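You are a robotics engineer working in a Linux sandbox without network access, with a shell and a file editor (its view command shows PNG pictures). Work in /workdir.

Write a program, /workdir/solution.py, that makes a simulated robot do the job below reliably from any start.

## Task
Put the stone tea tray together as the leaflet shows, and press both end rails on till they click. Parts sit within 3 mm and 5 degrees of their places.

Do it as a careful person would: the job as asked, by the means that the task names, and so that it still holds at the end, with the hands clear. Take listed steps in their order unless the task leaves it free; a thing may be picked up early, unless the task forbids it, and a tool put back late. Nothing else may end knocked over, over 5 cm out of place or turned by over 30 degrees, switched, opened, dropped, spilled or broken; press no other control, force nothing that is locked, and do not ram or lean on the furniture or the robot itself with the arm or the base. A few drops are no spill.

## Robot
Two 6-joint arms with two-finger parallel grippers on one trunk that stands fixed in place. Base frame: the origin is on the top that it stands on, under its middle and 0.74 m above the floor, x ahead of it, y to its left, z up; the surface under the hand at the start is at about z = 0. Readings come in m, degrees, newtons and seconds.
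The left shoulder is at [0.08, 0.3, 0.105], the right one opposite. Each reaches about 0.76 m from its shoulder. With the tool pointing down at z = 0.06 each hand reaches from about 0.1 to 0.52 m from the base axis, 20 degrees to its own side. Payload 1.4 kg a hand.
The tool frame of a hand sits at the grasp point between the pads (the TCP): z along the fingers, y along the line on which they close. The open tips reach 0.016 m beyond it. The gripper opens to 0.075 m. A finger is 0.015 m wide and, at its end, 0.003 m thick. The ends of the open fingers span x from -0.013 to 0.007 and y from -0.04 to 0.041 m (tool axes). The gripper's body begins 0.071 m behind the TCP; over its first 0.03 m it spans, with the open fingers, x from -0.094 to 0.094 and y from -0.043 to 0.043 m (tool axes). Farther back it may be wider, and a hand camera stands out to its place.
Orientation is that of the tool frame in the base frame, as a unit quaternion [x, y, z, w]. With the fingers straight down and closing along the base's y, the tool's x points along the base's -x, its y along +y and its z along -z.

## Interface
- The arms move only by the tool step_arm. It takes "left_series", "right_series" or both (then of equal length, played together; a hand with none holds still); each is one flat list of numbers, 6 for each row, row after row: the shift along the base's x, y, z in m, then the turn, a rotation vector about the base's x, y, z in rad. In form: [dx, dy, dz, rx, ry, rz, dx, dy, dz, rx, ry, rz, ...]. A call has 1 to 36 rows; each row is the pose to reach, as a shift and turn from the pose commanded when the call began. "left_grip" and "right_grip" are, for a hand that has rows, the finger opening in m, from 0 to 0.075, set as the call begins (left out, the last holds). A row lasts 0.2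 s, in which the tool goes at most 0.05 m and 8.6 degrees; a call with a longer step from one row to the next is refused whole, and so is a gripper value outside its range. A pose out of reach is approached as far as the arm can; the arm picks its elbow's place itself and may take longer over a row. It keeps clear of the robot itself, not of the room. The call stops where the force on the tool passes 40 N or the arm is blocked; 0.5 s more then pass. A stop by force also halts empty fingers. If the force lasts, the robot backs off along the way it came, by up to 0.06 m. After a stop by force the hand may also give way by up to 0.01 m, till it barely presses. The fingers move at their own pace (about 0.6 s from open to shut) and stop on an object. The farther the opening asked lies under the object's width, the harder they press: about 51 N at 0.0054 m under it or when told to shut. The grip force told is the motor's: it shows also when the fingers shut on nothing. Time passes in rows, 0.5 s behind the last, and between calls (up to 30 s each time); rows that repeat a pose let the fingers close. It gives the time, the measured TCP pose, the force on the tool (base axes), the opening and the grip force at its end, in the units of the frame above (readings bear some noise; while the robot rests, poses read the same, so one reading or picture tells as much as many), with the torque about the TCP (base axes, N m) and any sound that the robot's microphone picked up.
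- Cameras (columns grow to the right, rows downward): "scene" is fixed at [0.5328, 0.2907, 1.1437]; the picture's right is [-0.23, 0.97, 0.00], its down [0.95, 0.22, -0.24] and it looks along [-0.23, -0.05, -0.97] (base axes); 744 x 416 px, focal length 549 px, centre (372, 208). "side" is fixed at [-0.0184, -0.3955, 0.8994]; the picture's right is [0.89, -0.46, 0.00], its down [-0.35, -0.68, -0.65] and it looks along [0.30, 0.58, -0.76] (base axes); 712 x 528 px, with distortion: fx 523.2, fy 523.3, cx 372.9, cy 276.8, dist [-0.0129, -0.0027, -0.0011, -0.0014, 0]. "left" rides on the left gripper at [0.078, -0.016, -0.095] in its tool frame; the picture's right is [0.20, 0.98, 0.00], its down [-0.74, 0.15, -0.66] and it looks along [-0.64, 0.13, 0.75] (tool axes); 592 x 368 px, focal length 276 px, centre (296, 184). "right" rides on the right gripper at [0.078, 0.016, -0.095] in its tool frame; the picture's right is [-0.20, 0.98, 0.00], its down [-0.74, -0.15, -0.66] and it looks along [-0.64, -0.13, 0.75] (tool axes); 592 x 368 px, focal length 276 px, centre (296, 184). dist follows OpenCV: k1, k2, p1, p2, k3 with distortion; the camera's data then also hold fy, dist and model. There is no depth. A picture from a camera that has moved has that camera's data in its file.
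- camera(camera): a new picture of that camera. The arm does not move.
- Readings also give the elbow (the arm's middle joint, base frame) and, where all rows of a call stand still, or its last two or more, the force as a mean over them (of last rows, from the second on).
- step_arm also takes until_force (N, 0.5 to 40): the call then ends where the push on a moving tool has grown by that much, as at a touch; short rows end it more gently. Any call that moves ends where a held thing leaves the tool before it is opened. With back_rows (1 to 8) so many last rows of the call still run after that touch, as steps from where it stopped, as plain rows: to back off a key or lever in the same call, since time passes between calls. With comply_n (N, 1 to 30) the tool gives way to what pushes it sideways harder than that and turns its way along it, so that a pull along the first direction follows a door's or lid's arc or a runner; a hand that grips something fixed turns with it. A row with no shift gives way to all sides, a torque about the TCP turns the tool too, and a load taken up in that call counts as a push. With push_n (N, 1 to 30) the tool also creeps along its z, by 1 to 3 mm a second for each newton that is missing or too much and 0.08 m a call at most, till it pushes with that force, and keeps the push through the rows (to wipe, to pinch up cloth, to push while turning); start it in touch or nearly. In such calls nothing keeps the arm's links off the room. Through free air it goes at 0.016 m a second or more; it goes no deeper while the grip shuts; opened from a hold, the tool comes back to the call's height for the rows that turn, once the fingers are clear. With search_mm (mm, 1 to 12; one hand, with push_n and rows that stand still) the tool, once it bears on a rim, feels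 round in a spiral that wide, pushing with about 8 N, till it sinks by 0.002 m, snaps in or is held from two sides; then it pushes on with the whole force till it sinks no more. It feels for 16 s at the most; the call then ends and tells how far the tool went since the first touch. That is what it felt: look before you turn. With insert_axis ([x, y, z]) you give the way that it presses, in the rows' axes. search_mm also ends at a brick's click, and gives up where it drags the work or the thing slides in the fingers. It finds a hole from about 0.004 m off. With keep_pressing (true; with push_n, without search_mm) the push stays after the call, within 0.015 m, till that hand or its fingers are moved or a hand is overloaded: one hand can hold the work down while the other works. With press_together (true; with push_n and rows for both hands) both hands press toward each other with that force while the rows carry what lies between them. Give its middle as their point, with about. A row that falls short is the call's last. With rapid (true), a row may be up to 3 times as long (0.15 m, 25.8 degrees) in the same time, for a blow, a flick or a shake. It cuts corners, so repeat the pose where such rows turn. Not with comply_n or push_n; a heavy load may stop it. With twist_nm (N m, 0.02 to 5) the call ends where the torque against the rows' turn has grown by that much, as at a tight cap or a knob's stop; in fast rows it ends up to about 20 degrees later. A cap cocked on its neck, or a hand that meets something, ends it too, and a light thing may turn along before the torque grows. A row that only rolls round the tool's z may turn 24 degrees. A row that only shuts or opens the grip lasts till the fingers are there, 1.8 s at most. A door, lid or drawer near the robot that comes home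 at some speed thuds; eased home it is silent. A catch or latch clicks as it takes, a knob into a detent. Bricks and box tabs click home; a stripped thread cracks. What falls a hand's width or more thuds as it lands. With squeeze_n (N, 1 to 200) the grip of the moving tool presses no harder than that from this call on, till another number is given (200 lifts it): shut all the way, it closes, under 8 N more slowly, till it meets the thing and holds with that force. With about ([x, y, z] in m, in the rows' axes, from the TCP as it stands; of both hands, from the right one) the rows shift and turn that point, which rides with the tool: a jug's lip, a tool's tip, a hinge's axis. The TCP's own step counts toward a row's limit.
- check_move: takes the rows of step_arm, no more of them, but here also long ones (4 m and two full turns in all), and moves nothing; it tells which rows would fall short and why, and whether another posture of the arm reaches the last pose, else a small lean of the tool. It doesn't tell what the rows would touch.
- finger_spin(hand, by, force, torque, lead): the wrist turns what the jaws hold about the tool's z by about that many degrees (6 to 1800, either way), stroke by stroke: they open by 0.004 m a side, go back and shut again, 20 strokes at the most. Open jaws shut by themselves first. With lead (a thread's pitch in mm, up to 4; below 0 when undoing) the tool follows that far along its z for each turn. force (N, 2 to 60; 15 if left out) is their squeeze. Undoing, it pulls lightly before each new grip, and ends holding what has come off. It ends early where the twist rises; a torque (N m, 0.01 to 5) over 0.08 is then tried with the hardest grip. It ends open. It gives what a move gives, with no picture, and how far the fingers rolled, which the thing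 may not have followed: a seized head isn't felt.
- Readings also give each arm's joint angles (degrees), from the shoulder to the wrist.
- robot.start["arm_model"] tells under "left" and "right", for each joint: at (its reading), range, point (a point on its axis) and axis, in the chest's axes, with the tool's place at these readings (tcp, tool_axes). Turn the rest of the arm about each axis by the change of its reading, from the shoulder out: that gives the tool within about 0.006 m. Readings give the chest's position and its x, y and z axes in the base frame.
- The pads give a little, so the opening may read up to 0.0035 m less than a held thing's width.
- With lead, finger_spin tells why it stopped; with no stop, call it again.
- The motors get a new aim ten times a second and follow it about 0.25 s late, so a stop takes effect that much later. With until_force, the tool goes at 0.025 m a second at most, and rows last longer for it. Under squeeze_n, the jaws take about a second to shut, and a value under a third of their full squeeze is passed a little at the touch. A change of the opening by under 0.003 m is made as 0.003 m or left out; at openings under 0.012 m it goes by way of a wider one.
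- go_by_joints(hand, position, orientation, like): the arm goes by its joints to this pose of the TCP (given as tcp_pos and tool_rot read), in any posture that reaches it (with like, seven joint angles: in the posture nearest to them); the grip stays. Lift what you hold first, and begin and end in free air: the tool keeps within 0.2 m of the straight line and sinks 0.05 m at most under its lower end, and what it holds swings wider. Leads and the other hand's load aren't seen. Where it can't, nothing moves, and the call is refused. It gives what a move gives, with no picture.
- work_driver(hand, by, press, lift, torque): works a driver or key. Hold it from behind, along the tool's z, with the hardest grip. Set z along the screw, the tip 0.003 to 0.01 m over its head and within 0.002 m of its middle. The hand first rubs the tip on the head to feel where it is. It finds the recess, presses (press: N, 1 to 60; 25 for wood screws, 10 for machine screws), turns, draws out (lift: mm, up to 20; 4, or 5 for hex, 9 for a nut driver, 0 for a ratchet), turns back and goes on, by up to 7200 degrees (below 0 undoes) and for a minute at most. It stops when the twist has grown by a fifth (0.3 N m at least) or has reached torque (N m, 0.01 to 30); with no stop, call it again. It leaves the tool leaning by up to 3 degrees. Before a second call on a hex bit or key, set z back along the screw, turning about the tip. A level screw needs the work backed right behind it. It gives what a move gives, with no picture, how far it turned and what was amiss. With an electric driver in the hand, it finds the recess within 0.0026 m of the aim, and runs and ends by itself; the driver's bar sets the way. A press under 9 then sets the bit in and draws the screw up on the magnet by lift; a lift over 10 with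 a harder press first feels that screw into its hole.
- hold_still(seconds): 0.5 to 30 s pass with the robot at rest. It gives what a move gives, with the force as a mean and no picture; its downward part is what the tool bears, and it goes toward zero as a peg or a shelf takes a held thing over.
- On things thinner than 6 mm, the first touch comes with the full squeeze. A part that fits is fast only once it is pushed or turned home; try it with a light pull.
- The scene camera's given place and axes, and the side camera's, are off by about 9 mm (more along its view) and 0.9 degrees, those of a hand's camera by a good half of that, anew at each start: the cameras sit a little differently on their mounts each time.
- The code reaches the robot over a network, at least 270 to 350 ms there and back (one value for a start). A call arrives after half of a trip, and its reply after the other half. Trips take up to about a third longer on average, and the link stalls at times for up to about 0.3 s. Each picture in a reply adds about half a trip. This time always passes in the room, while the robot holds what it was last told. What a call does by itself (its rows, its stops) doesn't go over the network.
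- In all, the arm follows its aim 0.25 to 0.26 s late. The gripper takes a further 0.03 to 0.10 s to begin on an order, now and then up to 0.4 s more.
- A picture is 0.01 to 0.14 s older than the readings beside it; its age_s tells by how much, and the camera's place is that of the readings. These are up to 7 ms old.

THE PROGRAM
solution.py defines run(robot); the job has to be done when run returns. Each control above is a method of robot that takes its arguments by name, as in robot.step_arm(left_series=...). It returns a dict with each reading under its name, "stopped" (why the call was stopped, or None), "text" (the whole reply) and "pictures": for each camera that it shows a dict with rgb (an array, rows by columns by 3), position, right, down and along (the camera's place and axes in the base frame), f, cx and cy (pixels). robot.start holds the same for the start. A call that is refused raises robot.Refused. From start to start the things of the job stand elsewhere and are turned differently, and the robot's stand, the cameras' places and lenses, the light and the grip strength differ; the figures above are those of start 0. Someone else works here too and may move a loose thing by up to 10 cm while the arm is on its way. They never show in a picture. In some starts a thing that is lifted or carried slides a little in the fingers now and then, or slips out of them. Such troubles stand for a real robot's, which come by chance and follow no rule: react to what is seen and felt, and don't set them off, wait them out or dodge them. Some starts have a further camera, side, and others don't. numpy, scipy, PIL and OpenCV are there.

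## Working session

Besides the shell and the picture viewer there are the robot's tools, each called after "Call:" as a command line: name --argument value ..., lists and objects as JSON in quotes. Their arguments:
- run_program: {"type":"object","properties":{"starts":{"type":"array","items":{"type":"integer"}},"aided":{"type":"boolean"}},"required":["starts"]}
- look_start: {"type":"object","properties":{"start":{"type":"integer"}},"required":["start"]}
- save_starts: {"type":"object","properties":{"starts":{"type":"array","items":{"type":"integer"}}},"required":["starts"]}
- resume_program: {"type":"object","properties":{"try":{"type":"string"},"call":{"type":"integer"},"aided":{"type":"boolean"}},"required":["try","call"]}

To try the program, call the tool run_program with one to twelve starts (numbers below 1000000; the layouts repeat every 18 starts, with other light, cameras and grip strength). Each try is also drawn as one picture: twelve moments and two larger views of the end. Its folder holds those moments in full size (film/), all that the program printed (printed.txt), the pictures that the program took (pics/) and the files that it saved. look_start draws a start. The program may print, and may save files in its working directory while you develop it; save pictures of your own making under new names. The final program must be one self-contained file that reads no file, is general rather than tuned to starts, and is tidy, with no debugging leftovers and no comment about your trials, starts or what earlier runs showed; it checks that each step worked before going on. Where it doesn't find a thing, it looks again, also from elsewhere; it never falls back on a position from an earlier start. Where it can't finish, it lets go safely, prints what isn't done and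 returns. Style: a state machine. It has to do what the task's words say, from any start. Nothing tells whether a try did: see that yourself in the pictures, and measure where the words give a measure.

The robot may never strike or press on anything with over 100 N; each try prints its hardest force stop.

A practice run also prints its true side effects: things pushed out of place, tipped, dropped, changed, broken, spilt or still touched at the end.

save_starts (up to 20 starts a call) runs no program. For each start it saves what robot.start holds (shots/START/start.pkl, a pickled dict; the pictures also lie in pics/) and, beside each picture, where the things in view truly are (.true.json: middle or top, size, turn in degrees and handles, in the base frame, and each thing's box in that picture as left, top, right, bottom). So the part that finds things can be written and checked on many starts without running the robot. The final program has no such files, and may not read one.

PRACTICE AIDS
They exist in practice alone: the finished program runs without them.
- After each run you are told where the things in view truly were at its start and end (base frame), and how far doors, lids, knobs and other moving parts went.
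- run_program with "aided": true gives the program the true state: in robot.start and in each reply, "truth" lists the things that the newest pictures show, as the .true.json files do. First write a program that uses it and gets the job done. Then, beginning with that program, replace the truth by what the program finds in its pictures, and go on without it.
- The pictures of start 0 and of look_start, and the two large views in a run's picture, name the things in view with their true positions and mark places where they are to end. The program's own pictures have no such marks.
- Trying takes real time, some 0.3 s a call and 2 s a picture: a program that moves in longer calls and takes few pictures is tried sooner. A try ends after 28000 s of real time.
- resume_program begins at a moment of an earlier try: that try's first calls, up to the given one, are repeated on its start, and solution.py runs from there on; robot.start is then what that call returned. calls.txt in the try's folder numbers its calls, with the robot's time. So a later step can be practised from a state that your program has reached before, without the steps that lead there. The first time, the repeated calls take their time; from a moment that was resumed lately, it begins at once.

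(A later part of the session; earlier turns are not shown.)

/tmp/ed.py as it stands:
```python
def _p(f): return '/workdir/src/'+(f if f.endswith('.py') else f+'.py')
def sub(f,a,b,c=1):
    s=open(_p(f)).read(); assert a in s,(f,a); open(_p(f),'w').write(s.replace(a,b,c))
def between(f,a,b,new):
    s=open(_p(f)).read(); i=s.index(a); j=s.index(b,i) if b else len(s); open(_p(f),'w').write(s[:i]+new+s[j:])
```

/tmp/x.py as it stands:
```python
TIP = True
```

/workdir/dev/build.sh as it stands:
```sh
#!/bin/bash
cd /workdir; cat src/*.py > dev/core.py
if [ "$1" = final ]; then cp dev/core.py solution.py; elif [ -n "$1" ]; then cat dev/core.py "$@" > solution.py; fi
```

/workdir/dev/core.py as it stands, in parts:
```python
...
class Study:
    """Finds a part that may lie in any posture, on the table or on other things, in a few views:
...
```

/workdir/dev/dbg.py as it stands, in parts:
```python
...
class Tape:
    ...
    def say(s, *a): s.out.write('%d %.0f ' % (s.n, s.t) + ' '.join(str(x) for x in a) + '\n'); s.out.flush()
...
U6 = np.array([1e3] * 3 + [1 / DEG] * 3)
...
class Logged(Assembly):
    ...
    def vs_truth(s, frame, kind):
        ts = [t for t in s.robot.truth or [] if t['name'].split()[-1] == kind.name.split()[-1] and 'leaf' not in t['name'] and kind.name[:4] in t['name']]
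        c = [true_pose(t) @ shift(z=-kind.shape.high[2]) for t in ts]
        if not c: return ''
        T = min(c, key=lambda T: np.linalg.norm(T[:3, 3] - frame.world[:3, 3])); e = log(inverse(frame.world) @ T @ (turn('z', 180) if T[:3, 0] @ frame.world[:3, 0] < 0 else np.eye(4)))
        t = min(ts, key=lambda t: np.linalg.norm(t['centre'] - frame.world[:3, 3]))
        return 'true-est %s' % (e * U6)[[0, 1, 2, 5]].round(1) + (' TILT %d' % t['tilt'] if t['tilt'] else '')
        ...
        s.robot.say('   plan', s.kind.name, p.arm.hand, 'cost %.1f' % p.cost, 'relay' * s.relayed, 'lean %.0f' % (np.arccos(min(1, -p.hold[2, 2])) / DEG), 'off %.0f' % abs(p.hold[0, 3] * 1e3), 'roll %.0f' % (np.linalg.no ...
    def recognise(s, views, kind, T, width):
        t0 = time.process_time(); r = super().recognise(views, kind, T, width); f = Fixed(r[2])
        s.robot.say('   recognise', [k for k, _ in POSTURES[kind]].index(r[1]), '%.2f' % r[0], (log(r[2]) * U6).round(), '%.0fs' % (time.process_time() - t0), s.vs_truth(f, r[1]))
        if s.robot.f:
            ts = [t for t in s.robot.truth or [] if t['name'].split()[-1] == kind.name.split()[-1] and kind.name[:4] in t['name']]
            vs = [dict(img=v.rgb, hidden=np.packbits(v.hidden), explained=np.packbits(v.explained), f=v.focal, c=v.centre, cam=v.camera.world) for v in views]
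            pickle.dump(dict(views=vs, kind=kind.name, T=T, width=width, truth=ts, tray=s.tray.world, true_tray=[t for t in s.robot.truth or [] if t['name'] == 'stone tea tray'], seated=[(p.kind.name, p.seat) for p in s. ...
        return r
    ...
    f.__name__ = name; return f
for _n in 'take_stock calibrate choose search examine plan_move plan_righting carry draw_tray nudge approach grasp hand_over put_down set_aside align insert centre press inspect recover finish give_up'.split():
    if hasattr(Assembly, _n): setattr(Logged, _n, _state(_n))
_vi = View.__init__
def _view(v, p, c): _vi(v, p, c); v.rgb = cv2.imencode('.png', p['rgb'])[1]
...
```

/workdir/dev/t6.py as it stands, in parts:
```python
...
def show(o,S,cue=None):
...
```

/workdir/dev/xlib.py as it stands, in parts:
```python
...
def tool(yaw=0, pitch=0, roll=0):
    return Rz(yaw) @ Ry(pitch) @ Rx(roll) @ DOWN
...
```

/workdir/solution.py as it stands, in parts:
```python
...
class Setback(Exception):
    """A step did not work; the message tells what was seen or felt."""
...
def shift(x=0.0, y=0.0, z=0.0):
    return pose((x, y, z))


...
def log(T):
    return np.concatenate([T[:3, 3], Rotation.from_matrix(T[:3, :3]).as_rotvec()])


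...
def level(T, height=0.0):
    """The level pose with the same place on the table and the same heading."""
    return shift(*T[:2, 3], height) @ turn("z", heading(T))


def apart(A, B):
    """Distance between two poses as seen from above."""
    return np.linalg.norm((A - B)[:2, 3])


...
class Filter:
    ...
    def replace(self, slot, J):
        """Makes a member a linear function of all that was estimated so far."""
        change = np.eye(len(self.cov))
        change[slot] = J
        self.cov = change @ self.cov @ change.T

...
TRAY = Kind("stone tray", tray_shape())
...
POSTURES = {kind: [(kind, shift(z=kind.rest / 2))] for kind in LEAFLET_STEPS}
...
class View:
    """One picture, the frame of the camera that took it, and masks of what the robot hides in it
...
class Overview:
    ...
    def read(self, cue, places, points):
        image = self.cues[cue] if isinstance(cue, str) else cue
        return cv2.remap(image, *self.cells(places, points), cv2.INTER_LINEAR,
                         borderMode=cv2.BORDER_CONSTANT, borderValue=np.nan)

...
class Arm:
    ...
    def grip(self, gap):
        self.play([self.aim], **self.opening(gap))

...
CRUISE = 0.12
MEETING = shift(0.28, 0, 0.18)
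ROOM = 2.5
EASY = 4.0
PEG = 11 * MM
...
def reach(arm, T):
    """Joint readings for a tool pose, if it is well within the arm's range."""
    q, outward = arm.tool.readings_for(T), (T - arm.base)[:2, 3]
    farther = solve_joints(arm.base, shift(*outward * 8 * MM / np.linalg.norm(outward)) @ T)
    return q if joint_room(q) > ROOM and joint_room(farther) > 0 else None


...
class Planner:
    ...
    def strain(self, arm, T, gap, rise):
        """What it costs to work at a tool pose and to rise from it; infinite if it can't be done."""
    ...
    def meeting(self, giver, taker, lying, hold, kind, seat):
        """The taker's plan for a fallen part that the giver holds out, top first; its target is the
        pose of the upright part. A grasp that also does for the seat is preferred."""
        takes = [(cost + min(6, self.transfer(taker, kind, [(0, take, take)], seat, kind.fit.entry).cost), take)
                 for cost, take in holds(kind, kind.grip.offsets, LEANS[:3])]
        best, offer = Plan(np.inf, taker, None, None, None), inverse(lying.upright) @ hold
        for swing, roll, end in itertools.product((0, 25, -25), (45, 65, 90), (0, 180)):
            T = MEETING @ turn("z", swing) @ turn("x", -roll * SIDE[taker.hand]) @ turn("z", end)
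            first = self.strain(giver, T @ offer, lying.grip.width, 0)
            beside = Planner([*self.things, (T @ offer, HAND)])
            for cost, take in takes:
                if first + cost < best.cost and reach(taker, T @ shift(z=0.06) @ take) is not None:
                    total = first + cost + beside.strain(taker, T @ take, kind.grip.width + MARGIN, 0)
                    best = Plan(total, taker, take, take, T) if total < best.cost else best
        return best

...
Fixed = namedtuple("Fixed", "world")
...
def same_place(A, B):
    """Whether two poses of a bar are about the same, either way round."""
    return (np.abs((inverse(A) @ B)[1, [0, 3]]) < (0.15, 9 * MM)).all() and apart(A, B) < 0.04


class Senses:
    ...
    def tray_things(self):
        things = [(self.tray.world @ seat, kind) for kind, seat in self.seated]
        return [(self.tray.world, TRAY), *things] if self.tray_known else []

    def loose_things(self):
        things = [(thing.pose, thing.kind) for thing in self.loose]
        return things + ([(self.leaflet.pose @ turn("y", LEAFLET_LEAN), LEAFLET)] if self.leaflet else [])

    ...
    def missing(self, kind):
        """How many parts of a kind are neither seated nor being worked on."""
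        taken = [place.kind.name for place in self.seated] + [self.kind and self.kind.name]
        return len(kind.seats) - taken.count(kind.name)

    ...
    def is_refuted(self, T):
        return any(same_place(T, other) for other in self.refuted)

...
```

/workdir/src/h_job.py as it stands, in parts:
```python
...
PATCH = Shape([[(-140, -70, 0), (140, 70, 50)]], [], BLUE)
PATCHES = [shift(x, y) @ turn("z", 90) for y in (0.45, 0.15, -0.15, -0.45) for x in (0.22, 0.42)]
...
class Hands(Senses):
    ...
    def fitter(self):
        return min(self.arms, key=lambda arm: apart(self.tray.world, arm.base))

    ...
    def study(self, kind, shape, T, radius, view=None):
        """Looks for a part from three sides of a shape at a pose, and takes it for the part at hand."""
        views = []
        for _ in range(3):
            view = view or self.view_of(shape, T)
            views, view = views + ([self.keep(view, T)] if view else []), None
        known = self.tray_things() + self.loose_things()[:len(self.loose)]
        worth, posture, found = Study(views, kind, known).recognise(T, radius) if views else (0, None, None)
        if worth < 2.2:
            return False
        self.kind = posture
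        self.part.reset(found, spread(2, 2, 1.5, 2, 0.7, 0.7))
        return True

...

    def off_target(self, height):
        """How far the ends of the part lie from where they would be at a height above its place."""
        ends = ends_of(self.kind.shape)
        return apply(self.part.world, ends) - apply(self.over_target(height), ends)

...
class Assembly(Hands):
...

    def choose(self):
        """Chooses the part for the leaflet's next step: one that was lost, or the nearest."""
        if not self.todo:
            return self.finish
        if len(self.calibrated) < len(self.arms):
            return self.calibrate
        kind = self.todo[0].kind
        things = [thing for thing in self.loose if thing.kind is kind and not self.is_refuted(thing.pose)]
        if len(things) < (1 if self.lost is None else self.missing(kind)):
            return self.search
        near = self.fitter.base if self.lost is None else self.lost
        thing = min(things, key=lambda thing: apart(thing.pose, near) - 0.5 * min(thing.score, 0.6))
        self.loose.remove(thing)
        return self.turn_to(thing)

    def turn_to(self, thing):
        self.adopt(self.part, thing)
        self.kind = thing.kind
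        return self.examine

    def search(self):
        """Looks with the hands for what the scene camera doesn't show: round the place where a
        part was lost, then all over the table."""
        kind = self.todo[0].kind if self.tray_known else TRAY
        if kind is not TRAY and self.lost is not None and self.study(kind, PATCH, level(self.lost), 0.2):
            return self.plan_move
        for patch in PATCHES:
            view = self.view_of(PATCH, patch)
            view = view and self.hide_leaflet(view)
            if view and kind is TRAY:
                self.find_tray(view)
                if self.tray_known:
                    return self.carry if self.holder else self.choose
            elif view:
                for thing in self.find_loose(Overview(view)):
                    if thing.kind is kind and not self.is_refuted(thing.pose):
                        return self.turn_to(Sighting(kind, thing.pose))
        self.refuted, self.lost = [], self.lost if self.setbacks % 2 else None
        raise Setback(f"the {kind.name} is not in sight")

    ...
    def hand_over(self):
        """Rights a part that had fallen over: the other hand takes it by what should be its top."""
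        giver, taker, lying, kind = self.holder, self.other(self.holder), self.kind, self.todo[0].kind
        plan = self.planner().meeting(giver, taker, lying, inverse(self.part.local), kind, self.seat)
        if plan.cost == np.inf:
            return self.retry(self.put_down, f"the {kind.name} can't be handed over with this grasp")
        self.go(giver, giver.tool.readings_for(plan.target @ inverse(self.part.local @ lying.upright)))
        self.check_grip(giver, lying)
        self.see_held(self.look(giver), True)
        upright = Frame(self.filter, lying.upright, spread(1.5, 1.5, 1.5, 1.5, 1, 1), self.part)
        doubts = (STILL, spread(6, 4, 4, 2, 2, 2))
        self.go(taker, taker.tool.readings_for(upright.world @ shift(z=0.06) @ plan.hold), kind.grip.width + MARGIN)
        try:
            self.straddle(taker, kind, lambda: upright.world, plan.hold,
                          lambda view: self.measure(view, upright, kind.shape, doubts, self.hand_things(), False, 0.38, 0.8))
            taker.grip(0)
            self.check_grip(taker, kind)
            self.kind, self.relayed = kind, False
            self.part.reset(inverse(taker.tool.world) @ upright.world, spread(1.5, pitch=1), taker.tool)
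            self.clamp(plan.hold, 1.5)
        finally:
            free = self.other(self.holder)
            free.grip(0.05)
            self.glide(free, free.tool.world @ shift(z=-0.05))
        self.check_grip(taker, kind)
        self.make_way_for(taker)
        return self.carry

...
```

```bash
cd /workdir && dev/show 031_start44 256 262 260 | grep -E "survey|CHOOSE|SEARCH|EXAM"; dev/ev 031_start47 0 260 140 | grep -B6 -A3 "can't reach"
```

```text
259 724    survey leaflet pale(272,-116,5|118) pale(408,-236,177|118) pale(352,-276,0|117) pale(503,-37,149|50) end (145,477,74|90) end (147,89,102|87) dark(379,-322,175|85) dark(535,-85,1|60) rail(198,295,91|113)
259 724 CHOOSE
259 724 EXAMINE
113 319 now [([415.0, 227.0, 59.0], 89.0, 52)]
113 319 SETBACK dropped on purpose
117 330 SEARCH
124 353 recognise 1 2.91
124 353 plan bearer left cost 6.7 relay lean 0 off 38 roll 0 at [406. 223. 54.]
130 378 HAND_OVER
148 416 SETBACK the left arm can't reach there
153 443 PUT_DOWN
165 492 plan bearer left cost 0.1 lean 0 off 38 roll 0 at [164. 4. 0.]
182 536 INSPECT
--
207 591 DROP bearer [358. 556. 120.] 20
209 594 now [([355.0, 554.0, 6.0], 80.0, 90)]
209 594 SETBACK dropped on purpose
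219 625 recognise 1 5.98
219 625 plan bearer left cost 6.9 relay lean 0 off 38 roll 0 at [347. 556. 0.]
226 652 HAND_OVER
244 693 SETBACK the left arm can't reach there
249 719 PUT_DOWN
```

```bash
cd /workdir && cat > /tmp/e8.py <<'EOF'
exec(open('/tmp/ed.py').read())
sub('f_plan','''            first = self.strain(giver, T @ offer, lying.grip.width, 0)
''','''            if reach(giver, T @ offer @ RETREAT) is None:
                continue
            first = self.strain(giver, T @ offer, lying.grip.width, 0)
''')
sub('f_plan','MEETING = shift(0.28, 0, 0.18)\n','MEETING = shift(0.28, 0, 0.18)\nRETREAT = shift(z=-0.05)\n')
sub('h_job','free.tool.world @ shift(z=-0.05))','free.tool.world @ RETREAT)')
sub('h_job','''        known = self.tray_things() + self.loose_things()[:len(self.loose)]
''','''        known = self.tray_things() + [(thing.pose, thing.kind) for thing in self.loose if thing.camera is None]
''')
sub('h_job','''        self.kind = posture
''','''        self.kind, self.loose = posture, [thing for thing in self.loose if not same_place(thing.pose, found)]
''')
between('h_job','    def choose(self):','    def turn_to(','''    def choose(self):
        """Chooses the nearest part for the leaflet's next step, once none is lost."""
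        if not self.todo:
            return self.finish
        if len(self.calibrated) < len(self.arms):
            return self.calibrate
        if self.lost is not None:
            return self.trace_lost
        things = self.candidates()
        if not things:
            return self.search
        thing = min(things, key=lambda thing: apart(thing.pose, self.fitter.base) - 0.5 * min(thing.score, 0.6))
        self.loose.remove(thing)
        return self.turn_to(thing)

    def candidates(self):
        return [thing for thing in self.loose if thing.kind is self.todo[0].kind and not self.is_refuted(thing.pose)]

''')
between('h_job','    def search(self):','        for patch in PATCHES','''    def trace_lost(self):
        """Looks round the place where a part was lost, lest it stay lying on the tray."""
        kind = self.todo[0].kind
        if self.study(kind, PATCH, level(self.lost), 0.2):
            return self.plan_move
        if len(self.candidates()) < self.missing(kind) and self.setbacks % 3:
            raise Setback(f"the lost {kind.name} is not found")
        self.lost = None
        return self.choose

    def search(self):
        """Looks all over the table with the hands for what the scene camera doesn't show."""
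        kind = self.todo[0].kind if self.tray_known else TRAY
''')
sub('h_job','''        self.refuted, self.lost = [], self.lost if self.setbacks % 2 else None
''','''        self.refuted, self.lost = [], self.tray.world if self.tray_known else None
''')
EOF
python3 /tmp/e8.py; python3 - <<'EOF'
s=open('/workdir/dev/dbg.py').read()
i=s.index('    def recognise(s'); j=s.index('    def off_target(s')
s=s[:i]+'''    def study(s, *a, **k):
        Study.owner = s; return super().study(*a, **k)
'''+s[j:]
s=s.replace("search examine","search trace_lost examine")
s=s.replace("_vi = View.__init__",'''_rec = Study.recognise
def _recognise(S, T, radius):
    s, kind = Study.owner, S.kind; t0 = time.process_time(); r = _rec(S, T, radius)
    s.robot.say('   recognise', *(('none', 0) if r[1] is None else ([k for k, _ in POSTURES[kind]].index(r[1]), '%.2f' % r[0], (log(r[2]) * U6).round(), '%.0fs' % (time.process_time() - t0), s.vs_truth(Fixed(r[2]), r[1]))))
    if s.robot.f:
        ts = [t for t in s.robot.truth or [] if t['name'].split()[-1] == kind.name.split()[-1] and kind.name[:4] in t['name']]
        vs = [dict(img=v.rgb, hidden=np.packbits(v.hidden), explained=np.packbits(v.explained), f=v.focal, c=v.centre, cam=v.camera.world, grey=v.grey) for v in S.views]
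        pickle.dump(dict(views=vs, kind=kind.name, T=T, width=radius, truth=ts, tray=s.tray.world, true_tray=[t for t in s.robot.truth or [] if t['name'] == 'stone tea tray'], seated=[(p.kind.name, p.seat) for p in s.seated], loose=[(t.kind.name, t.pose) for t in s.loose if t.camera is None], leaflet=s.leaflet and s.leaflet.pose), open('study_%d.pkl' % s.robot.n, 'wb'))
    return r
Study.recognise = _recognise
_vi = View.__init__''')
open('/workdir/dev/dbg.py','w').write(s)
EOF
sed -i 's/|SEARCH|/|SEARCH|TRACE|/' dev/ev; dev/build.sh dev/dbg.py /tmp/drop.py /tmp/x.py; python3 -c "import ast;ast.parse(open('/workdir/solution.py').read())"; grep -n "self.lost" src/h_job.py
```

```text
198:        self.calibrated, self.lost = [], None
256:        if self.lost is not None:
276:        if self.study(kind, PATCH, level(self.lost), 0.2):
280:        self.lost = None
297:        self.refuted, self.lost = [], self.tray.world if self.tray_known else None
373:        self.lost, self.kind = self.part.world, None
414:        self.tries, self.lost, self.eyes = 0, None, []
545:            self.lost = self.part.world
569:        self.kind, self.lost, self.refuted, self.eyes, self.setbacks, self.steps = None, None, [], [], 0, 0
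580:            self.lost = self.part.world
```

Call:
run_program --starts '[41,44,55,57,60,64]' --aided true

```text
start 41: the program ran to its end; ended at 1503 s after 544 calls; force stops 0; side effects: dt block1 is still touched; picture: runs/032_start41/film.png
truly, at the start (base frame, m): stone tea tray middle [0.387, 0.176, 0.027], turned -90.0 degrees; drip pan middle [0.398, 0.428, 0.01], turned 0.0 degrees; notched bearer middle [0.469, 0.573, 0.01], turned -99.0 degrees; notched bearer middle [0.244, 0.636, 0.01], turned 148.0 degrees; pale slat middle [0.39, -0.051, 0.007], turned 5.0 degrees; dark slat middle [0.452, -0.356, 0.007], turned 156.0 degrees; pale slat middle [0.365, 0.012, 0.007], turned -2.0 degrees; pale slat middle [0.364, -0.274, 0.007], turned -1.0 degrees; pale slat middle [0.356, -0.13, 0.007], turned 6.0 degrees; dark slat middle [0.37, -0.177, 0.007], turned 0.0 degrees; pale slat middle [0.495, -0.218, 0.007], turned -174.0 degrees; end rail middle [0.206, 0.297, 0.015], turned 24.0 degrees; end rail middle [0.154, 0.055, 0.015], turned 0.0 degrees; rail block middle [0.206, 0.297, 0.007], turned -66.0 degrees; tea tray leaflet middle [0.64, 0.297, 0.133], turned -88.0 degrees; rail block middle [0.154, 0.055, 0.007], turned -90.0 degrees
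truly, at the end (base frame, m): stone tea tray middle [0.387, 0.176, 0.027], turned -90.0 degrees; drip pan middle [0.387, 0.174, 0.018], turned -90.0 degrees; notched bearer middle [0.387, 0.245, 0.04], turned -91.0 degrees; notched bearer middle [0.386, 0.105, 0.04], turned 89.0 degrees; pale slat middle [0.361, 0.176, 0.048], turned -90.0 degrees; dark slat middle [0.452, -0.356, 0.007], turned 156.0 degrees; pale slat middle [0.311, 0.176, 0.048], turned -90.0 degrees; pale slat middle [0.189, 0.007, 0.007], turned 78.0 degrees; pale slat middle [0.386, 0.176, 0.048], turned -90.0 degrees; dark slat middle [0.37, -0.177, 0.007], turned 0.0 degrees; pale slat middle [0.495, -0.218, 0.007], turned -174.0 degrees; end rail middle [0.206, 0.297, 0.015], turned 24.0 degrees; end rail middle [0.152, 0.057, 0.015], turned -3.0 degrees; rail block middle [0.155, 0.056, 0.007], turned -89.0 degrees; rail block middle [0.206, 0.297, 0.007], turned -66.0 degrees
Setback: dropped on purpose.
Setback: dropped on purpose.
Setback: the bearer is not under the hand.
Setback: dropped on purpose.
Setback: dropped on purpose.
Setback: dropped on purpose.
Setback: dropped on purpose.
Setback: dropped on purpose.
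Setback: the hand stays 11 mm from its place at the pale slat.
Setback: the hand stays 10 mm from its place at the pale slat.
Setback: the hand stays 11 mm from its place at the pale slat.
Setback: the hand stays 11 mm from its place at the pale slat.
Setback: the hand stays 11 mm from its place at the pale slat.
Setback: the hand stays 11 mm from its place at the pale slat.
Setback: the hand stays 11 mm from its place at the pale slat.
Setback: the hand stays 11 mm from its place at the pale slat.

start 44: the program ran to its end; ended at 2116 s after 782 calls; force stops 0; side effects: none; picture: runs/032_start44/film.png
truly, at the start (base frame, m): stone tea tray middle [0.405, 0.174, 0.027], turned -83.0 degrees; drip pan middle [0.387, 0.442, 0.01], turned 176.0 degrees; notched bearer middle [0.331, 0.56, 0.01], turned -91.0 degrees; notched bearer middle [0.368, 0.673, 0.01], turned -64.0 degrees; pale slat middle [0.384, -0.046, 0.007], turned 3.0 degrees; dark slat middle [0.396, -0.32, 0.007], turned 175.0 degrees; pale slat middle [0.366, -0.011, 0.007], turned 0.0 degrees; pale slat middle [0.372, -0.271, 0.007], turned 0.0 degrees; pale slat middle [0.289, -0.114, 0.007], turned 6.0 degrees; dark slat middle [0.563, -0.083, 0.007], turned 1.0 degrees; pale slat middle [0.428, -0.232, 0.007], turned -2.0 degrees; end rail middle [0.162, 0.476, 0.012], turned -16.0 degrees; end rail middle [0.164, 0.096, 0.015], turned 12.0 degrees; rail block middle [0.215, 0.295, 0.007], turned -90.0 degrees; tea tray leaflet middle [0.69, 0.228, 0.133], turned -88.0 degrees; rail block middle [0.164, 0.096, 0.007], turned -78.0 degrees
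truly, at the end (base frame, m): stone tea tray middle [0.405, 0.174, 0.027], turned -83.0 degrees; drip pan middle [0.406, 0.172, 0.018], turned 97.0 degrees; notched bearer middle [0.414, 0.104, 0.04], turned -83.0 degrees; notched bearer middle [0.396, 0.243, 0.04], turned -83.0 degrees; pale slat middle [0.38, 0.171, 0.048], turned -83.0 degrees; dark slat middle [0.454, 0.18, 0.048], turned -83.0 degrees; pale slat middle [0.33, 0.164, 0.048], turned -83.0 degrees; pale slat middle [0.479, 0.183, 0.048], turned 97.0 degrees; pale slat middle [0.405, 0.174, 0.048], turned -83.0 degrees; dark slat middle [0.355, 0.167, 0.048], turned 97.0 degrees; pale slat middle [0.43, 0.176, 0.048], turned 97.0 degrees; end rail middle [0.39, 0.293, 0.055], turned -83.0 degrees; end rail middle [0.42, 0.054, 0.055], turned 97.0 degrees
Setback: dropped on purpose.
Setback: dropped on purpose.
Setback: dropped on purpose.
Setback: the bearer stays 25 mm above its seat.
Setback: dropped on purpose.
Setback: dropped on purpose.
Setback: dropped on purpose.
Setback: dropped on purpose.
Setback: dropped on purpose.
Setback: dropped on purpose.
Setback: dropped on purpose.
Setback: dropped on purpose.
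Setback: dropped on purpose.
The tea tray is put together.

start 55: the program ran to its end; ended at 2068 s after 777 calls; force stops 0; side effects: none; picture: runs/032_start55/film.png
truly, at the start (base frame, m): stone tea tray middle [0.433, 0.239, 0.027], turned -92.0 degrees; drip pan middle [0.372, 0.479, 0.01], turned -1.0 degrees; notched bearer middle [0.347, 0.608, 0.01], turned -84.0 degrees; notched bearer middle [0.295, 0.726, 0.01], turned 136.0 degrees; pale slat middle [0.3, -0.004, 0.007], turned 5.0 degrees; dark slat middle [0.409, -0.107, 0.007], turned 171.0 degrees; pale slat middle [0.37, 0.046, 0.007], turned 0.0 degrees; pale slat middle [0.353, -0.216, 0.007], turned 2.0 degrees; pale slat middle [0.386, -0.048, 0.007], turned 0.0 degrees; dark slat middle [0.288, -0.305, 0.007], turned 160.0 degrees; pale slat middle [0.403, -0.157, 0.007], turned 0.0 degrees; end rail middle [0.126, 0.444, 0.012], turned -175.0 degrees; end rail middle [0.239, 0.168, 0.015], turned -29.0 degrees; rail block middle [0.215, 0.345, 0.007], turned -90.0 degrees; rail block middle [0.239, 0.168, 0.007], turned -119.0 degrees; tea tray leaflet middle [0.675, 0.178, 0.133], turned -94.0 degrees
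truly, at the end (base frame, m): stone tea tray middle [0.433, 0.239, 0.027], turned -92.0 degrees; drip pan middle [0.434, 0.238, 0.018], turned -91.0 degrees; notched bearer middle [0.435, 0.309, 0.04], turned -92.0 degrees; notched bearer middle [0.431, 0.169, 0.04], turned 88.0 degrees; pale slat middle [0.507, 0.236, 0.048], turned -92.0 degrees; dark slat middle [0.482, 0.237, 0.048], turned -92.0 degrees; pale slat middle [0.458, 0.237, 0.048], turned -92.0 degrees; pale slat middle [0.358, 0.241, 0.048], turned 88.0 degrees; pale slat middle [0.433, 0.239, 0.048], turned -92.0 degrees; dark slat middle [0.383, 0.24, 0.048], turned -92.0 degrees; pale slat middle [0.408, 0.24, 0.048], turned 88.0 degrees; end rail middle [0.437, 0.359, 0.055], turned 88.0 degrees; end rail middle [0.43, 0.119, 0.055], turned 88.0 degrees
Setback: dropped on purpose.
Setback: dropped on purpose.
Setback: dropped on purpose.
Setback: dropped on purpose.
Setback: dropped on purpose.
Setback: dropped on purpose.
Setback: dropped on purpose.
Setback: the left arm has no clear way.
Setback: dropped on purpose.
Setback: dropped on purpose.
Setback: dropped on purpose.
Setback: dropped on purpose.
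Setback: dropped on purpose.
The tea tray is put together.

start 57: the program ran to its end; ended at 2704 s after 1035 calls; force stops 0; side effects: none; picture: runs/032_start57/film.png
truly, at the start (base frame, m): stone tea tray middle [0.432, 0.174, 0.027], turned -94.0 degrees; drip pan middle [0.388, 0.435, 0.01], turned 2.0 degrees; notched bearer middle [0.209, 0.561, 0.01], turned -98.0 degrees; notched bearer middle [0.432, 0.625, 0.01], turned -112.0 degrees; pale slat middle [0.363, -0.054, 0.007], turned -3.0 degrees; dark slat middle [0.433, -0.142, 0.007], turned -1.0 degrees; pale slat middle [0.383, -0.016, 0.007], turned 0.0 degrees; pale slat middle [0.262, -0.337, 0.007], turned 173.0 degrees; pale slat middle [0.364, -0.1, 0.007], turned 3.0 degrees; dark slat middle [0.346, -0.18, 0.007], turned 0.0 degrees; pale slat middle [0.453, -0.226, 0.007], turned -8.0 degrees; end rail middle [0.217, 0.326, 0.015], turned -8.0 degrees; end rail middle [0.147, 0.074, 0.012], turned 9.0 degrees; rail block middle [0.217, 0.326, 0.007], turned -98.0 degrees; tea tray leaflet middle [0.672, 0.267, 0.133], turned -90.0 degrees; rail block middle [0.215, 0.045, 0.007], turned -90.0 degrees
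truly, at the end (base frame, m): stone tea tray middle [0.432, 0.174, 0.027], turned -94.0 degrees; drip pan middle [0.432, 0.173, 0.018], turned -94.0 degrees; notched bearer middle [0.436, 0.244, 0.04], turned -93.0 degrees; notched bearer middle [0.428, 0.104, 0.04], turned -94.0 degrees; pale slat middle [0.507, 0.169, 0.048], turned 87.0 degrees; dark slat middle [0.382, 0.178, 0.048], turned 87.0 degrees; pale slat middle [0.457, 0.174, 0.048], turned -93.0 degrees; pale slat middle [0.358, 0.18, 0.048], turned -94.0 degrees; pale slat middle [0.432, 0.174, 0.048], turned 87.0 degrees; dark slat middle [0.482, 0.17, 0.048], turned -94.0 degrees; pale slat middle [0.407, 0.176, 0.048], turned 86.0 degrees; end rail middle [0.44, 0.294, 0.055], turned -94.0 degrees; end rail middle [0.425, 0.054, 0.055], turned -93.0 degrees
Setback: dropped on purpose.
Setback: dropped on purpose.
Setback: the left arm was stopped: stopped in row 7 (left hand): the held thing left the tool; the commanded pose is now the measured one.
Setback: the bearer is not under the hand.
Setback: the left arm has no clear way.
Setback: dropped on purpose.
Setback: dropped on purpose.
Setback: dropped on purpose.
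Setback: dropped on purpose.
Setback: dropped on purpose.
Setback: dropped on purpose.
Setback: dropped on purpose.
Setback: dropped on purpose.
Setback: dropped on purpose.
Setback: neither hand has room to take the end rail.
Setback: dropped on purpose.
The tea tray is put together.

start 60: the program ran to its end; ended at 2375 s after 986 calls; force stops 0; side effects: none; picture: runs/032_start60/film.png
truly, at the start (base frame, m): stone tea tray middle [0.409, -0.203, 0.027], turned 5.0 degrees; drip pan middle [0.395, 0.036, 0.01], turned -2.0 degrees; notched bearer middle [0.502, 0.263, 0.01], turned -79.0 degrees; notched bearer middle [0.338, 0.192, 0.01], turned -87.0 degrees; pale slat middle [0.423, -0.582, 0.007], turned 2.0 degrees; dark slat middle [0.371, -0.536, 0.007], turned -4.0 degrees; pale slat middle [0.355, -0.402, 0.007], turned 31.0 degrees; pale slat middle [0.47, -0.712, 0.007], turned -25.0 degrees; pale slat middle [0.386, -0.498, 0.007], turned 0.0 degrees; dark slat middle [0.148, -0.608, 0.007], turned 107.0 degrees; pale slat middle [0.343, -0.623, 0.007], turned 1.0 degrees; end rail middle [0.162, -0.115, 0.015], turned 15.0 degrees; end rail middle [0.182, -0.367, 0.015], turned -8.0 degrees; rail block middle [0.182, -0.367, 0.007], turned -98.0 degrees
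truly, at the end (base frame, m): stone tea tray middle [0.381, -0.205, 0.027], turned 6.0 degrees; drip pan middle [0.381, -0.205, 0.018], turned 6.0 degrees; notched bearer middle [0.311, -0.213, 0.04], turned -174.0 degrees; notched bearer middle [0.45, -0.198, 0.04], turned -174.0 degrees; pale slat middle [0.377, -0.181, 0.048], turned 6.0 degrees; dark slat middle [0.375, -0.156, 0.048], turned 6.0 degrees; pale slat middle [0.388, -0.28, 0.048], turned 6.0 degrees; pale slat middle [0.372, -0.131, 0.048], turned 6.0 degrees; pale slat middle [0.383, -0.23, 0.048], turned 6.0 degrees; dark slat middle [0.385, -0.255, 0.048], turned -174.0 degrees; pale slat middle [0.38, -0.205, 0.048], turned 6.0 degrees; end rail middle [0.261, -0.217, 0.055], turned 6.0 degrees; end rail middle [0.5, -0.193, 0.055], turned 6.0 degrees
Setback: dropped on purpose.
Setback: the drip pan is not under the hand.
Setback: the drip pan lies 2 mm off its seat.
Setback: the drip pan lies 4 mm off its seat.
Setback: the drip pan lies 3 mm off its seat.
Setback: dropped on purpose.
Setback: dropped on purpose.
Setback: dropped on purpose.
Setback: dropped on purpose.
Setback: dropped on purpose.
Setback: dropped on purpose.
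Setback: dropped on purpose.
Setback: dropped on purpose.
Setback: dropped on purpose.
Setback: dropped on purpose.
Setback: dropped on purpose.
The tea tray is put together.

start 64: the program ran to its end; ended at 2631 s after 897 calls; force stops 0; side effects: none; picture: runs/032_start64/film.png
truly, at the start (base frame, m): stone tea tray middle [0.414, 0.157, 0.027], turned 86.0 degrees; drip pan middle [0.377, 0.429, 0.01], turned 4.0 degrees; notched bearer middle [0.383, 0.577, 0.01], turned 92.0 degrees; notched bearer middle [0.436, 0.685, 0.01], turned -42.0 degrees; pale slat middle [0.392, -0.061, 0.007], turned -4.0 degrees; dark slat middle [0.356, -0.137, 0.007], turned -4.0 degrees; pale slat middle [0.362, -0.016, 0.007], turned 4.0 degrees; pale slat middle [0.502, -0.32, 0.007], turned -167.0 degrees; pale slat middle [0.386, -0.098, 0.007], turned 0.0 degrees; dark slat middle [0.399, -0.177, 0.007], turned 2.0 degrees; pale slat middle [0.348, -0.243, 0.007], turned -4.0 degrees; end rail middle [0.27, 0.202, 0.012], turned -179.0 degrees; end rail middle [0.166, 0.068, 0.015], turned -18.0 degrees; rail block middle [0.215, 0.295, 0.007], turned -90.0 degrees; tea tray leaflet middle [0.678, 0.113, 0.133], turned -94.0 degrees; rail block middle [0.166, 0.068, 0.007], turned -108.0 degrees
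truly, at the end (base frame, m): stone tea tray middle [0.414, 0.157, 0.027], turned 86.0 degrees; drip pan middle [0.413, 0.157, 0.018], turned -93.0 degrees; notched bearer middle [0.418, 0.227, 0.04], turned 87.0 degrees; notched bearer middle [0.41, 0.088, 0.04], turned -94.0 degrees; pale slat middle [0.439, 0.157, 0.048], turned -93.0 degrees; dark slat middle [0.464, 0.155, 0.048], turned -93.0 degrees; pale slat middle [0.489, 0.152, 0.048], turned -93.0 degrees; pale slat middle [0.339, 0.162, 0.048], turned -93.0 degrees; pale slat middle [0.414, 0.158, 0.048], turned -93.0 degrees; dark slat middle [0.364, 0.161, 0.048], turned 87.0 degrees; pale slat middle [0.389, 0.16, 0.048], turned 87.0 degrees; end rail middle [0.287, 0.206, 0.01], turned 179.0 degrees; end rail middle [0.421, 0.277, 0.055], turned 86.0 degrees; rail block middle [0.215, 0.295, 0.007], turned -90.0 degrees; tea tray leaflet middle [0.678, 0.113, 0.133], turned -94.0 degrees; rail block middle [0.166, 0.068, 0.007], turned -108.0 degrees
Setback: dropped on purpose.
Setback: dropped on purpose.
Setback: dropped on purpose.
Setback: dropped on purpose.
Setback: dropped on purpose.
Setback: dropped on purpose.
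Setback: dropped on purpose.
Setback: dropped on purpose.
Setback: neither hand has room to take the pale slat.
Setback: the pale slat had to be moved to make room for the fingers.
Setback: the pale slat had to be moved to make room for the fingers.
Setback: the hand stays 7 mm from its place at the pale slat.
Setback: the pale slat had to be moved to make room for the fingers.
Setback: the pale slat stays 7 mm above its seat.
Setback: dropped on purpose.
Setback: dropped on purpose.
Setback: the dark slat is not under the hand.
Setback: the dark slat is not under the hand.
Setback: dropped on purpose.
Setback: the end rail had to be moved to make room for the fingers.
Setback: the end rail is not in sight.
Setback: neither hand has room to take the end rail.
Setback: neither hand has room to take the end rail.
Setback: neither hand has room to take the end rail.
Setback: neither hand has room to take the end rail.
Setback: the lost end rail is not found.
Setback: neither hand has room to take the end rail.
Setback: neither hand has room to take the end rail.
Setback: neither hand has room to take the end rail.
```

```bash
cd /workdir && dev/ev 032_start41 380 430 170; echo; dev/ev 032_start64 380 900 170
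```

```text
381 1070 plan pale slat right cost 0.3 relay lean 0 off 0 roll 0 at [ 363. -275. 0.]
389 1090 DROP pale slat [226. -7. 100.] 72
391 1092 now [([189.0, 7.0, 7.0], 78.0, 180)]
391 1092 SETBACK dropped on purpose
395 1107 TRACE_LOST
402 1129 recognise 0 1.22
404 1135 plan pale slat left cost 0.2 lean 0 off 0 roll 0 at [190. 5. 0.]
414 1151 SETBACK the hand stays 11 mm from its place at the pale slat
422 1182 plan pale slat left cost 0.2 lean 0 off 0 roll 0 at [191. 5. 0.]

380 1084 recognise 0 0.40
382 1092 plan pale slat left cost 0.2 lean 0 off 0 roll 0 at [209. 25. 0.]
400 1133 INSPECT
408 1162 plan pale slat right cost 0.9 relay lean 0 off 0 roll 0 at [ 501. -328. 0.]
425 1212 plan pale slat left cost 0.8 lean 0 off 0 roll 0 at [215. 0. 0.]
432 1229 DROP pale slat [343. 155. 81.] 86
434 1232 now [([339.0, 161.0, 48.0], -93.0, 0)]
434 1232 SETBACK dropped on purpose
438 1246 TRACE_LOST
445 1271 recognise 0 4.78
445 1271 NUDGE
445 1271 SETBACK neither hand has room to take the pale slat
448 1289 TRACE_LOST
455 1313 recognise 0 5.24
455 1313 NUDGE
462 1335 SETBACK the pale slat had to be moved to make room for the fingers
465 1348 TRACE_LOST
472 1371 recognise 0 5.98
472 1371 NUDGE
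479 1390 SETBACK the pale slat had to be moved to make room for the fingers
482 1401 TRACE_LOST
489 1423 recognise 0 4.81
489 1423 plan pale slat right cost 10.3 relay lean 16 off 99 roll 12 at [347. 156. 39.]
506 1465 SETBACK the hand stays 7 mm from its place at the pale slat
511 1482 TRACE_LOST
518 1504 recognise 0 6.53
518 1504 NUDGE
525 1522 SETBACK the pale slat had to be moved to make room for the fingers
528 1533 TRACE_LOST
535 1554 recognise 0 5.78
535 1554 plan pale slat left cost 6.3 lean 0 off 0 roll 12 at [344. 156. 46.]
553 1590 SETBACK the pale slat stays 7 mm above its seat
565 1614 INSPECT
573 1641 plan dark slat right cost 0.4 relay lean 0 off 0 roll 0 at [ 358. -144. -0.]
581 1662 DROP dark slat [232. -13. 101.] -113
583 1665 now [([234.0, -5.0, 7.0], 62.0, 0)]
583 1665 SETBACK dropped on purpose
587 1679 TRACE_LOST
594 1702 recognise 0 1.72
596 1709 plan dark slat left cost 0.6 lean 0 off 0 roll 0 at [237. -10. -0.]
615 1754 INSPECT
623 1782 plan dark slat right cost 0.2 relay lean 0 off 0 roll 0 at [ 400. -185. -0.]
631 1803 DROP dark slat [238. -13. 95.] 67
633 1806 now [([242.0, -6.0, 7.0], 61.0, 0)]
633 1806 SETBACK dropped on purpose
637 1821 TRACE_LOST
644 1843 recognise 0 2.40
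655 1843 plan dark slat left cost 2.8 lean 0 off 0 roll 6 at [260. 213. -1.]
661 1859 SETBACK the dark slat is not under the hand
666 1876 TRACE_LOST
673 1905 recognise 0 3.04
673 1905 plan dark slat left cost 0.3 lean 0 off 0 roll 0 at [276. 215. 4.]
677 1916 SETBACK the dark slat is not under the hand
683 1936 TRACE_LOST
690 1958 recognise 0 0.12
692 1966 plan dark slat left cost 0.3 lean 0 off 0 roll 0 at [246. -13. -0.]
710 2006 INSPECT
728 2034 plan end rail left cost 0.3 lean 0 off 45 roll 0 at [168. 62. 13.]
735 2055 DROP end rail [352. 151. 106.] 138
737 2057 now [([347.0, 157.0, 58.0], 48.0, 6)]
737 2057 SETBACK dropped on purpose
741 2069 TRACE_LOST
748 2091 recognise 0 6.43
748 2091 NUDGE
757 2120 SETBACK the end rail had to be moved to make room for the fingers
760 2130 TRACE_LOST
767 2155 recognise 0 5.54
767 2155 plan end rail left cost 0.2 lean 0 off 45 roll 0 at [303. 138. 47.]
785 2220 INSPECT
791 2232 ! step_arm None heard: snap
796 2247 SEARCH
815 2305 SETBACK the end rail is not in sight
817 2314 TRACE_LOST
824 2338 recognise 0 7.41
824 2338 NUDGE
824 2338 SETBACK neither hand has room to take the end rail
827 2361 TRACE_LOST
834 2382 recognise 0 3.34
834 2382 NUDGE
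834 2382 SETBACK neither hand has room to take the end rail
838 2406 TRACE_LOST
846 2432 recognise 0 4.28
846 2432 NUDGE
846 2432 SETBACK neither hand has room to take the end rail
849 2450 TRACE_LOST
856 2471 recognise 0 4.32
856 2471 NUDGE
856 2471 SETBACK neither hand has room to take the end rail
859 2491 TRACE_LOST
866 2511 recognise 0 0.84
866 2511 SETBACK the lost end rail is not found
869 2527 TRACE_LOST
876 2549 recognise 0 3.81
876 2549 NUDGE
876 2549 SETBACK neither hand has room to take the end rail
880 2574 TRACE_LOST
887 2595 recognise 0 2.79
887 2595 NUDGE
887 2595 SETBACK neither hand has room to take the end rail
890 2611 TRACE_LOST
897 2630 recognise 0 2.61
897 2630 NUDGE
897 2630 SETBACK neither hand has room to take the end rail
```

```bash
cd /workdir && dev/ev 032_start55 0 2000 150 | grep -B7 -A4 "no clear"; echo; dev/ev 032_start57 0 2000 150 | grep -B6 -A4 -E "no clear|neither|not under"; echo; dev/ev 032_start60 0 190 150; dev/ev 032_start41 0 2000 150 | grep -B6 -A4 -E "not under"
```

```text
366 983 plan pale slat left cost 1.8 lean 8 off 2 roll 0 at [428. 112. 55.]
386 1023 INSPECT
394 1052 plan pale slat right cost 0.3 relay lean 0 off 0 roll 0 at [ 405. -155. 0.]
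404 1075 DROP pale slat [197. -10. 100.] 95
406 1078 now [([202.0, -12.0, 21.0], 98.0, 9)]
406 1078 SETBACK dropped on purpose
410 1093 TRACE_LOST
415 1110 SETBACK the left arm has no clear way
418 1122 TRACE_LOST
425 1152 recognise 0 0.27
431 1169 recognise 0 7.99
431 1169 plan pale slat left cost 0.3 lean 0 off 0 roll 0 at [206. -9. 15.]

153 456 plan bearer left cost 0.1 lean 0 off 38 roll 0 at [140. -50. -0.]
159 468 ! step_arm stopped in row 7 (left hand): the held thing left the tool; the commanded pose is now the measured one stopped in row 7 (left hand)
159 468 SETBACK the left arm was stopped: stopped in row 7 (left hand): the held thing left the tool; the commanded pose is now the measured one
166 487 TRACE_LOST
173 514 recognise 1 2.30
173 514 plan bearer right cost 3.6 relay lean 0 off 38 roll 6 at [371. -74. 20.]
178 544 SETBACK the bearer is not under the hand
184 563 TRACE_LOST
192 590 recognise none 0
192 590 SETBACK the left arm has no clear way
198 622 plan bearer left cost 0.0 lean 0 off 38 roll 0 at [140. -47. -0.]
215 665 INSPECT
222 688 plan bearer left cost 1.9 lean 8 off 40 roll 0 at [441. 625. 0.]
233 712 DROP bearer [514. 443. 100.] 164
--
865 2164 ! step_arm None heard: thud
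866 2166 now [([308.0, 312.0, 15.0], -35.0, 90)]
866 2166 SETBACK dropped on purpose
870 2176 TRACE_LOST
876 2195 recognise 0 5.47
876 2195 NUDGE
876 2195 SETBACK neither hand has room to take the end rail
879 2214 TRACE_LOST
885 2236 recognise 3 5.10
885 2236 plan end rail left cost 7.3 relay lean 8 off 47 roll 0 at [320. 309. -0.]
891 2257 HAND_OVER

72 210 recognise 0 3.73
72 210 plan drip pan right cost 1.4 lean 8 off 2 roll 0 at [403. 34. -0.]
81 235 DROP drip pan [401. 31. 33.] -2
83 237 now [([393.0, 32.0, 10.0], -2.0, 0)]
83 237 SETBACK dropped on purpose
89 255 TRACE_LOST
96 277 recognise none 0
98 292 plan drip pan right cost 1.4 lean 8 off 2 roll 0 at [402. 31. -1.]
100 298 SETBACK the drip pan is not under the hand
108 330 plan drip pan left cost 2.8 relay lean 16 off 4 roll 0 at [481. 38. -0.]
130 403 plan drip pan right cost 0.1 lean 0 off 0 roll 0 at [290. 24. 0.]
154 445 INSPECT
156 449 SETBACK the drip pan lies 2 mm off its seat
156 449 plan drip pan right cost 0.0 lean 0 off 0 roll 0 at [ 392. -206. 8.]
168 469 INSPECT
170 472 SETBACK the drip pan lies 4 mm off its seat
170 472 plan drip pan right cost 0.0 lean 0 off 0 roll 0 at [ 394. -205. 8.]
182 492 INSPECT
184 497 SETBACK the drip pan lies 3 mm off its seat
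184 497 plan drip pan right cost 0.0 lean 0 off 0 roll 0 at [ 393. -206. 8.]
101 282 SETBACK dropped on purpose
105 292 TRACE_LOST
111 312 recognise 0 0.52
113 323 plan bearer left cost 0.1 lean 0 off 38 roll 0 at [420. 423. -0.]
130 364 INSPECT
137 388 plan bearer left cost 1.4 lean 8 off 40 roll 0 at [471. 572. 0.]
139 392 SETBACK the bearer is not under the hand
146 415 plan bearer left cost 3.4 lean 8 off 40 roll 6 at [452. 629. 0.]
154 435 DROP bearer [482. 482. 104.] 173
156 438 now [([415.0, 457.0, 6.0], -131.0, 90)]
156 438 SETBACK dropped on purpose
```

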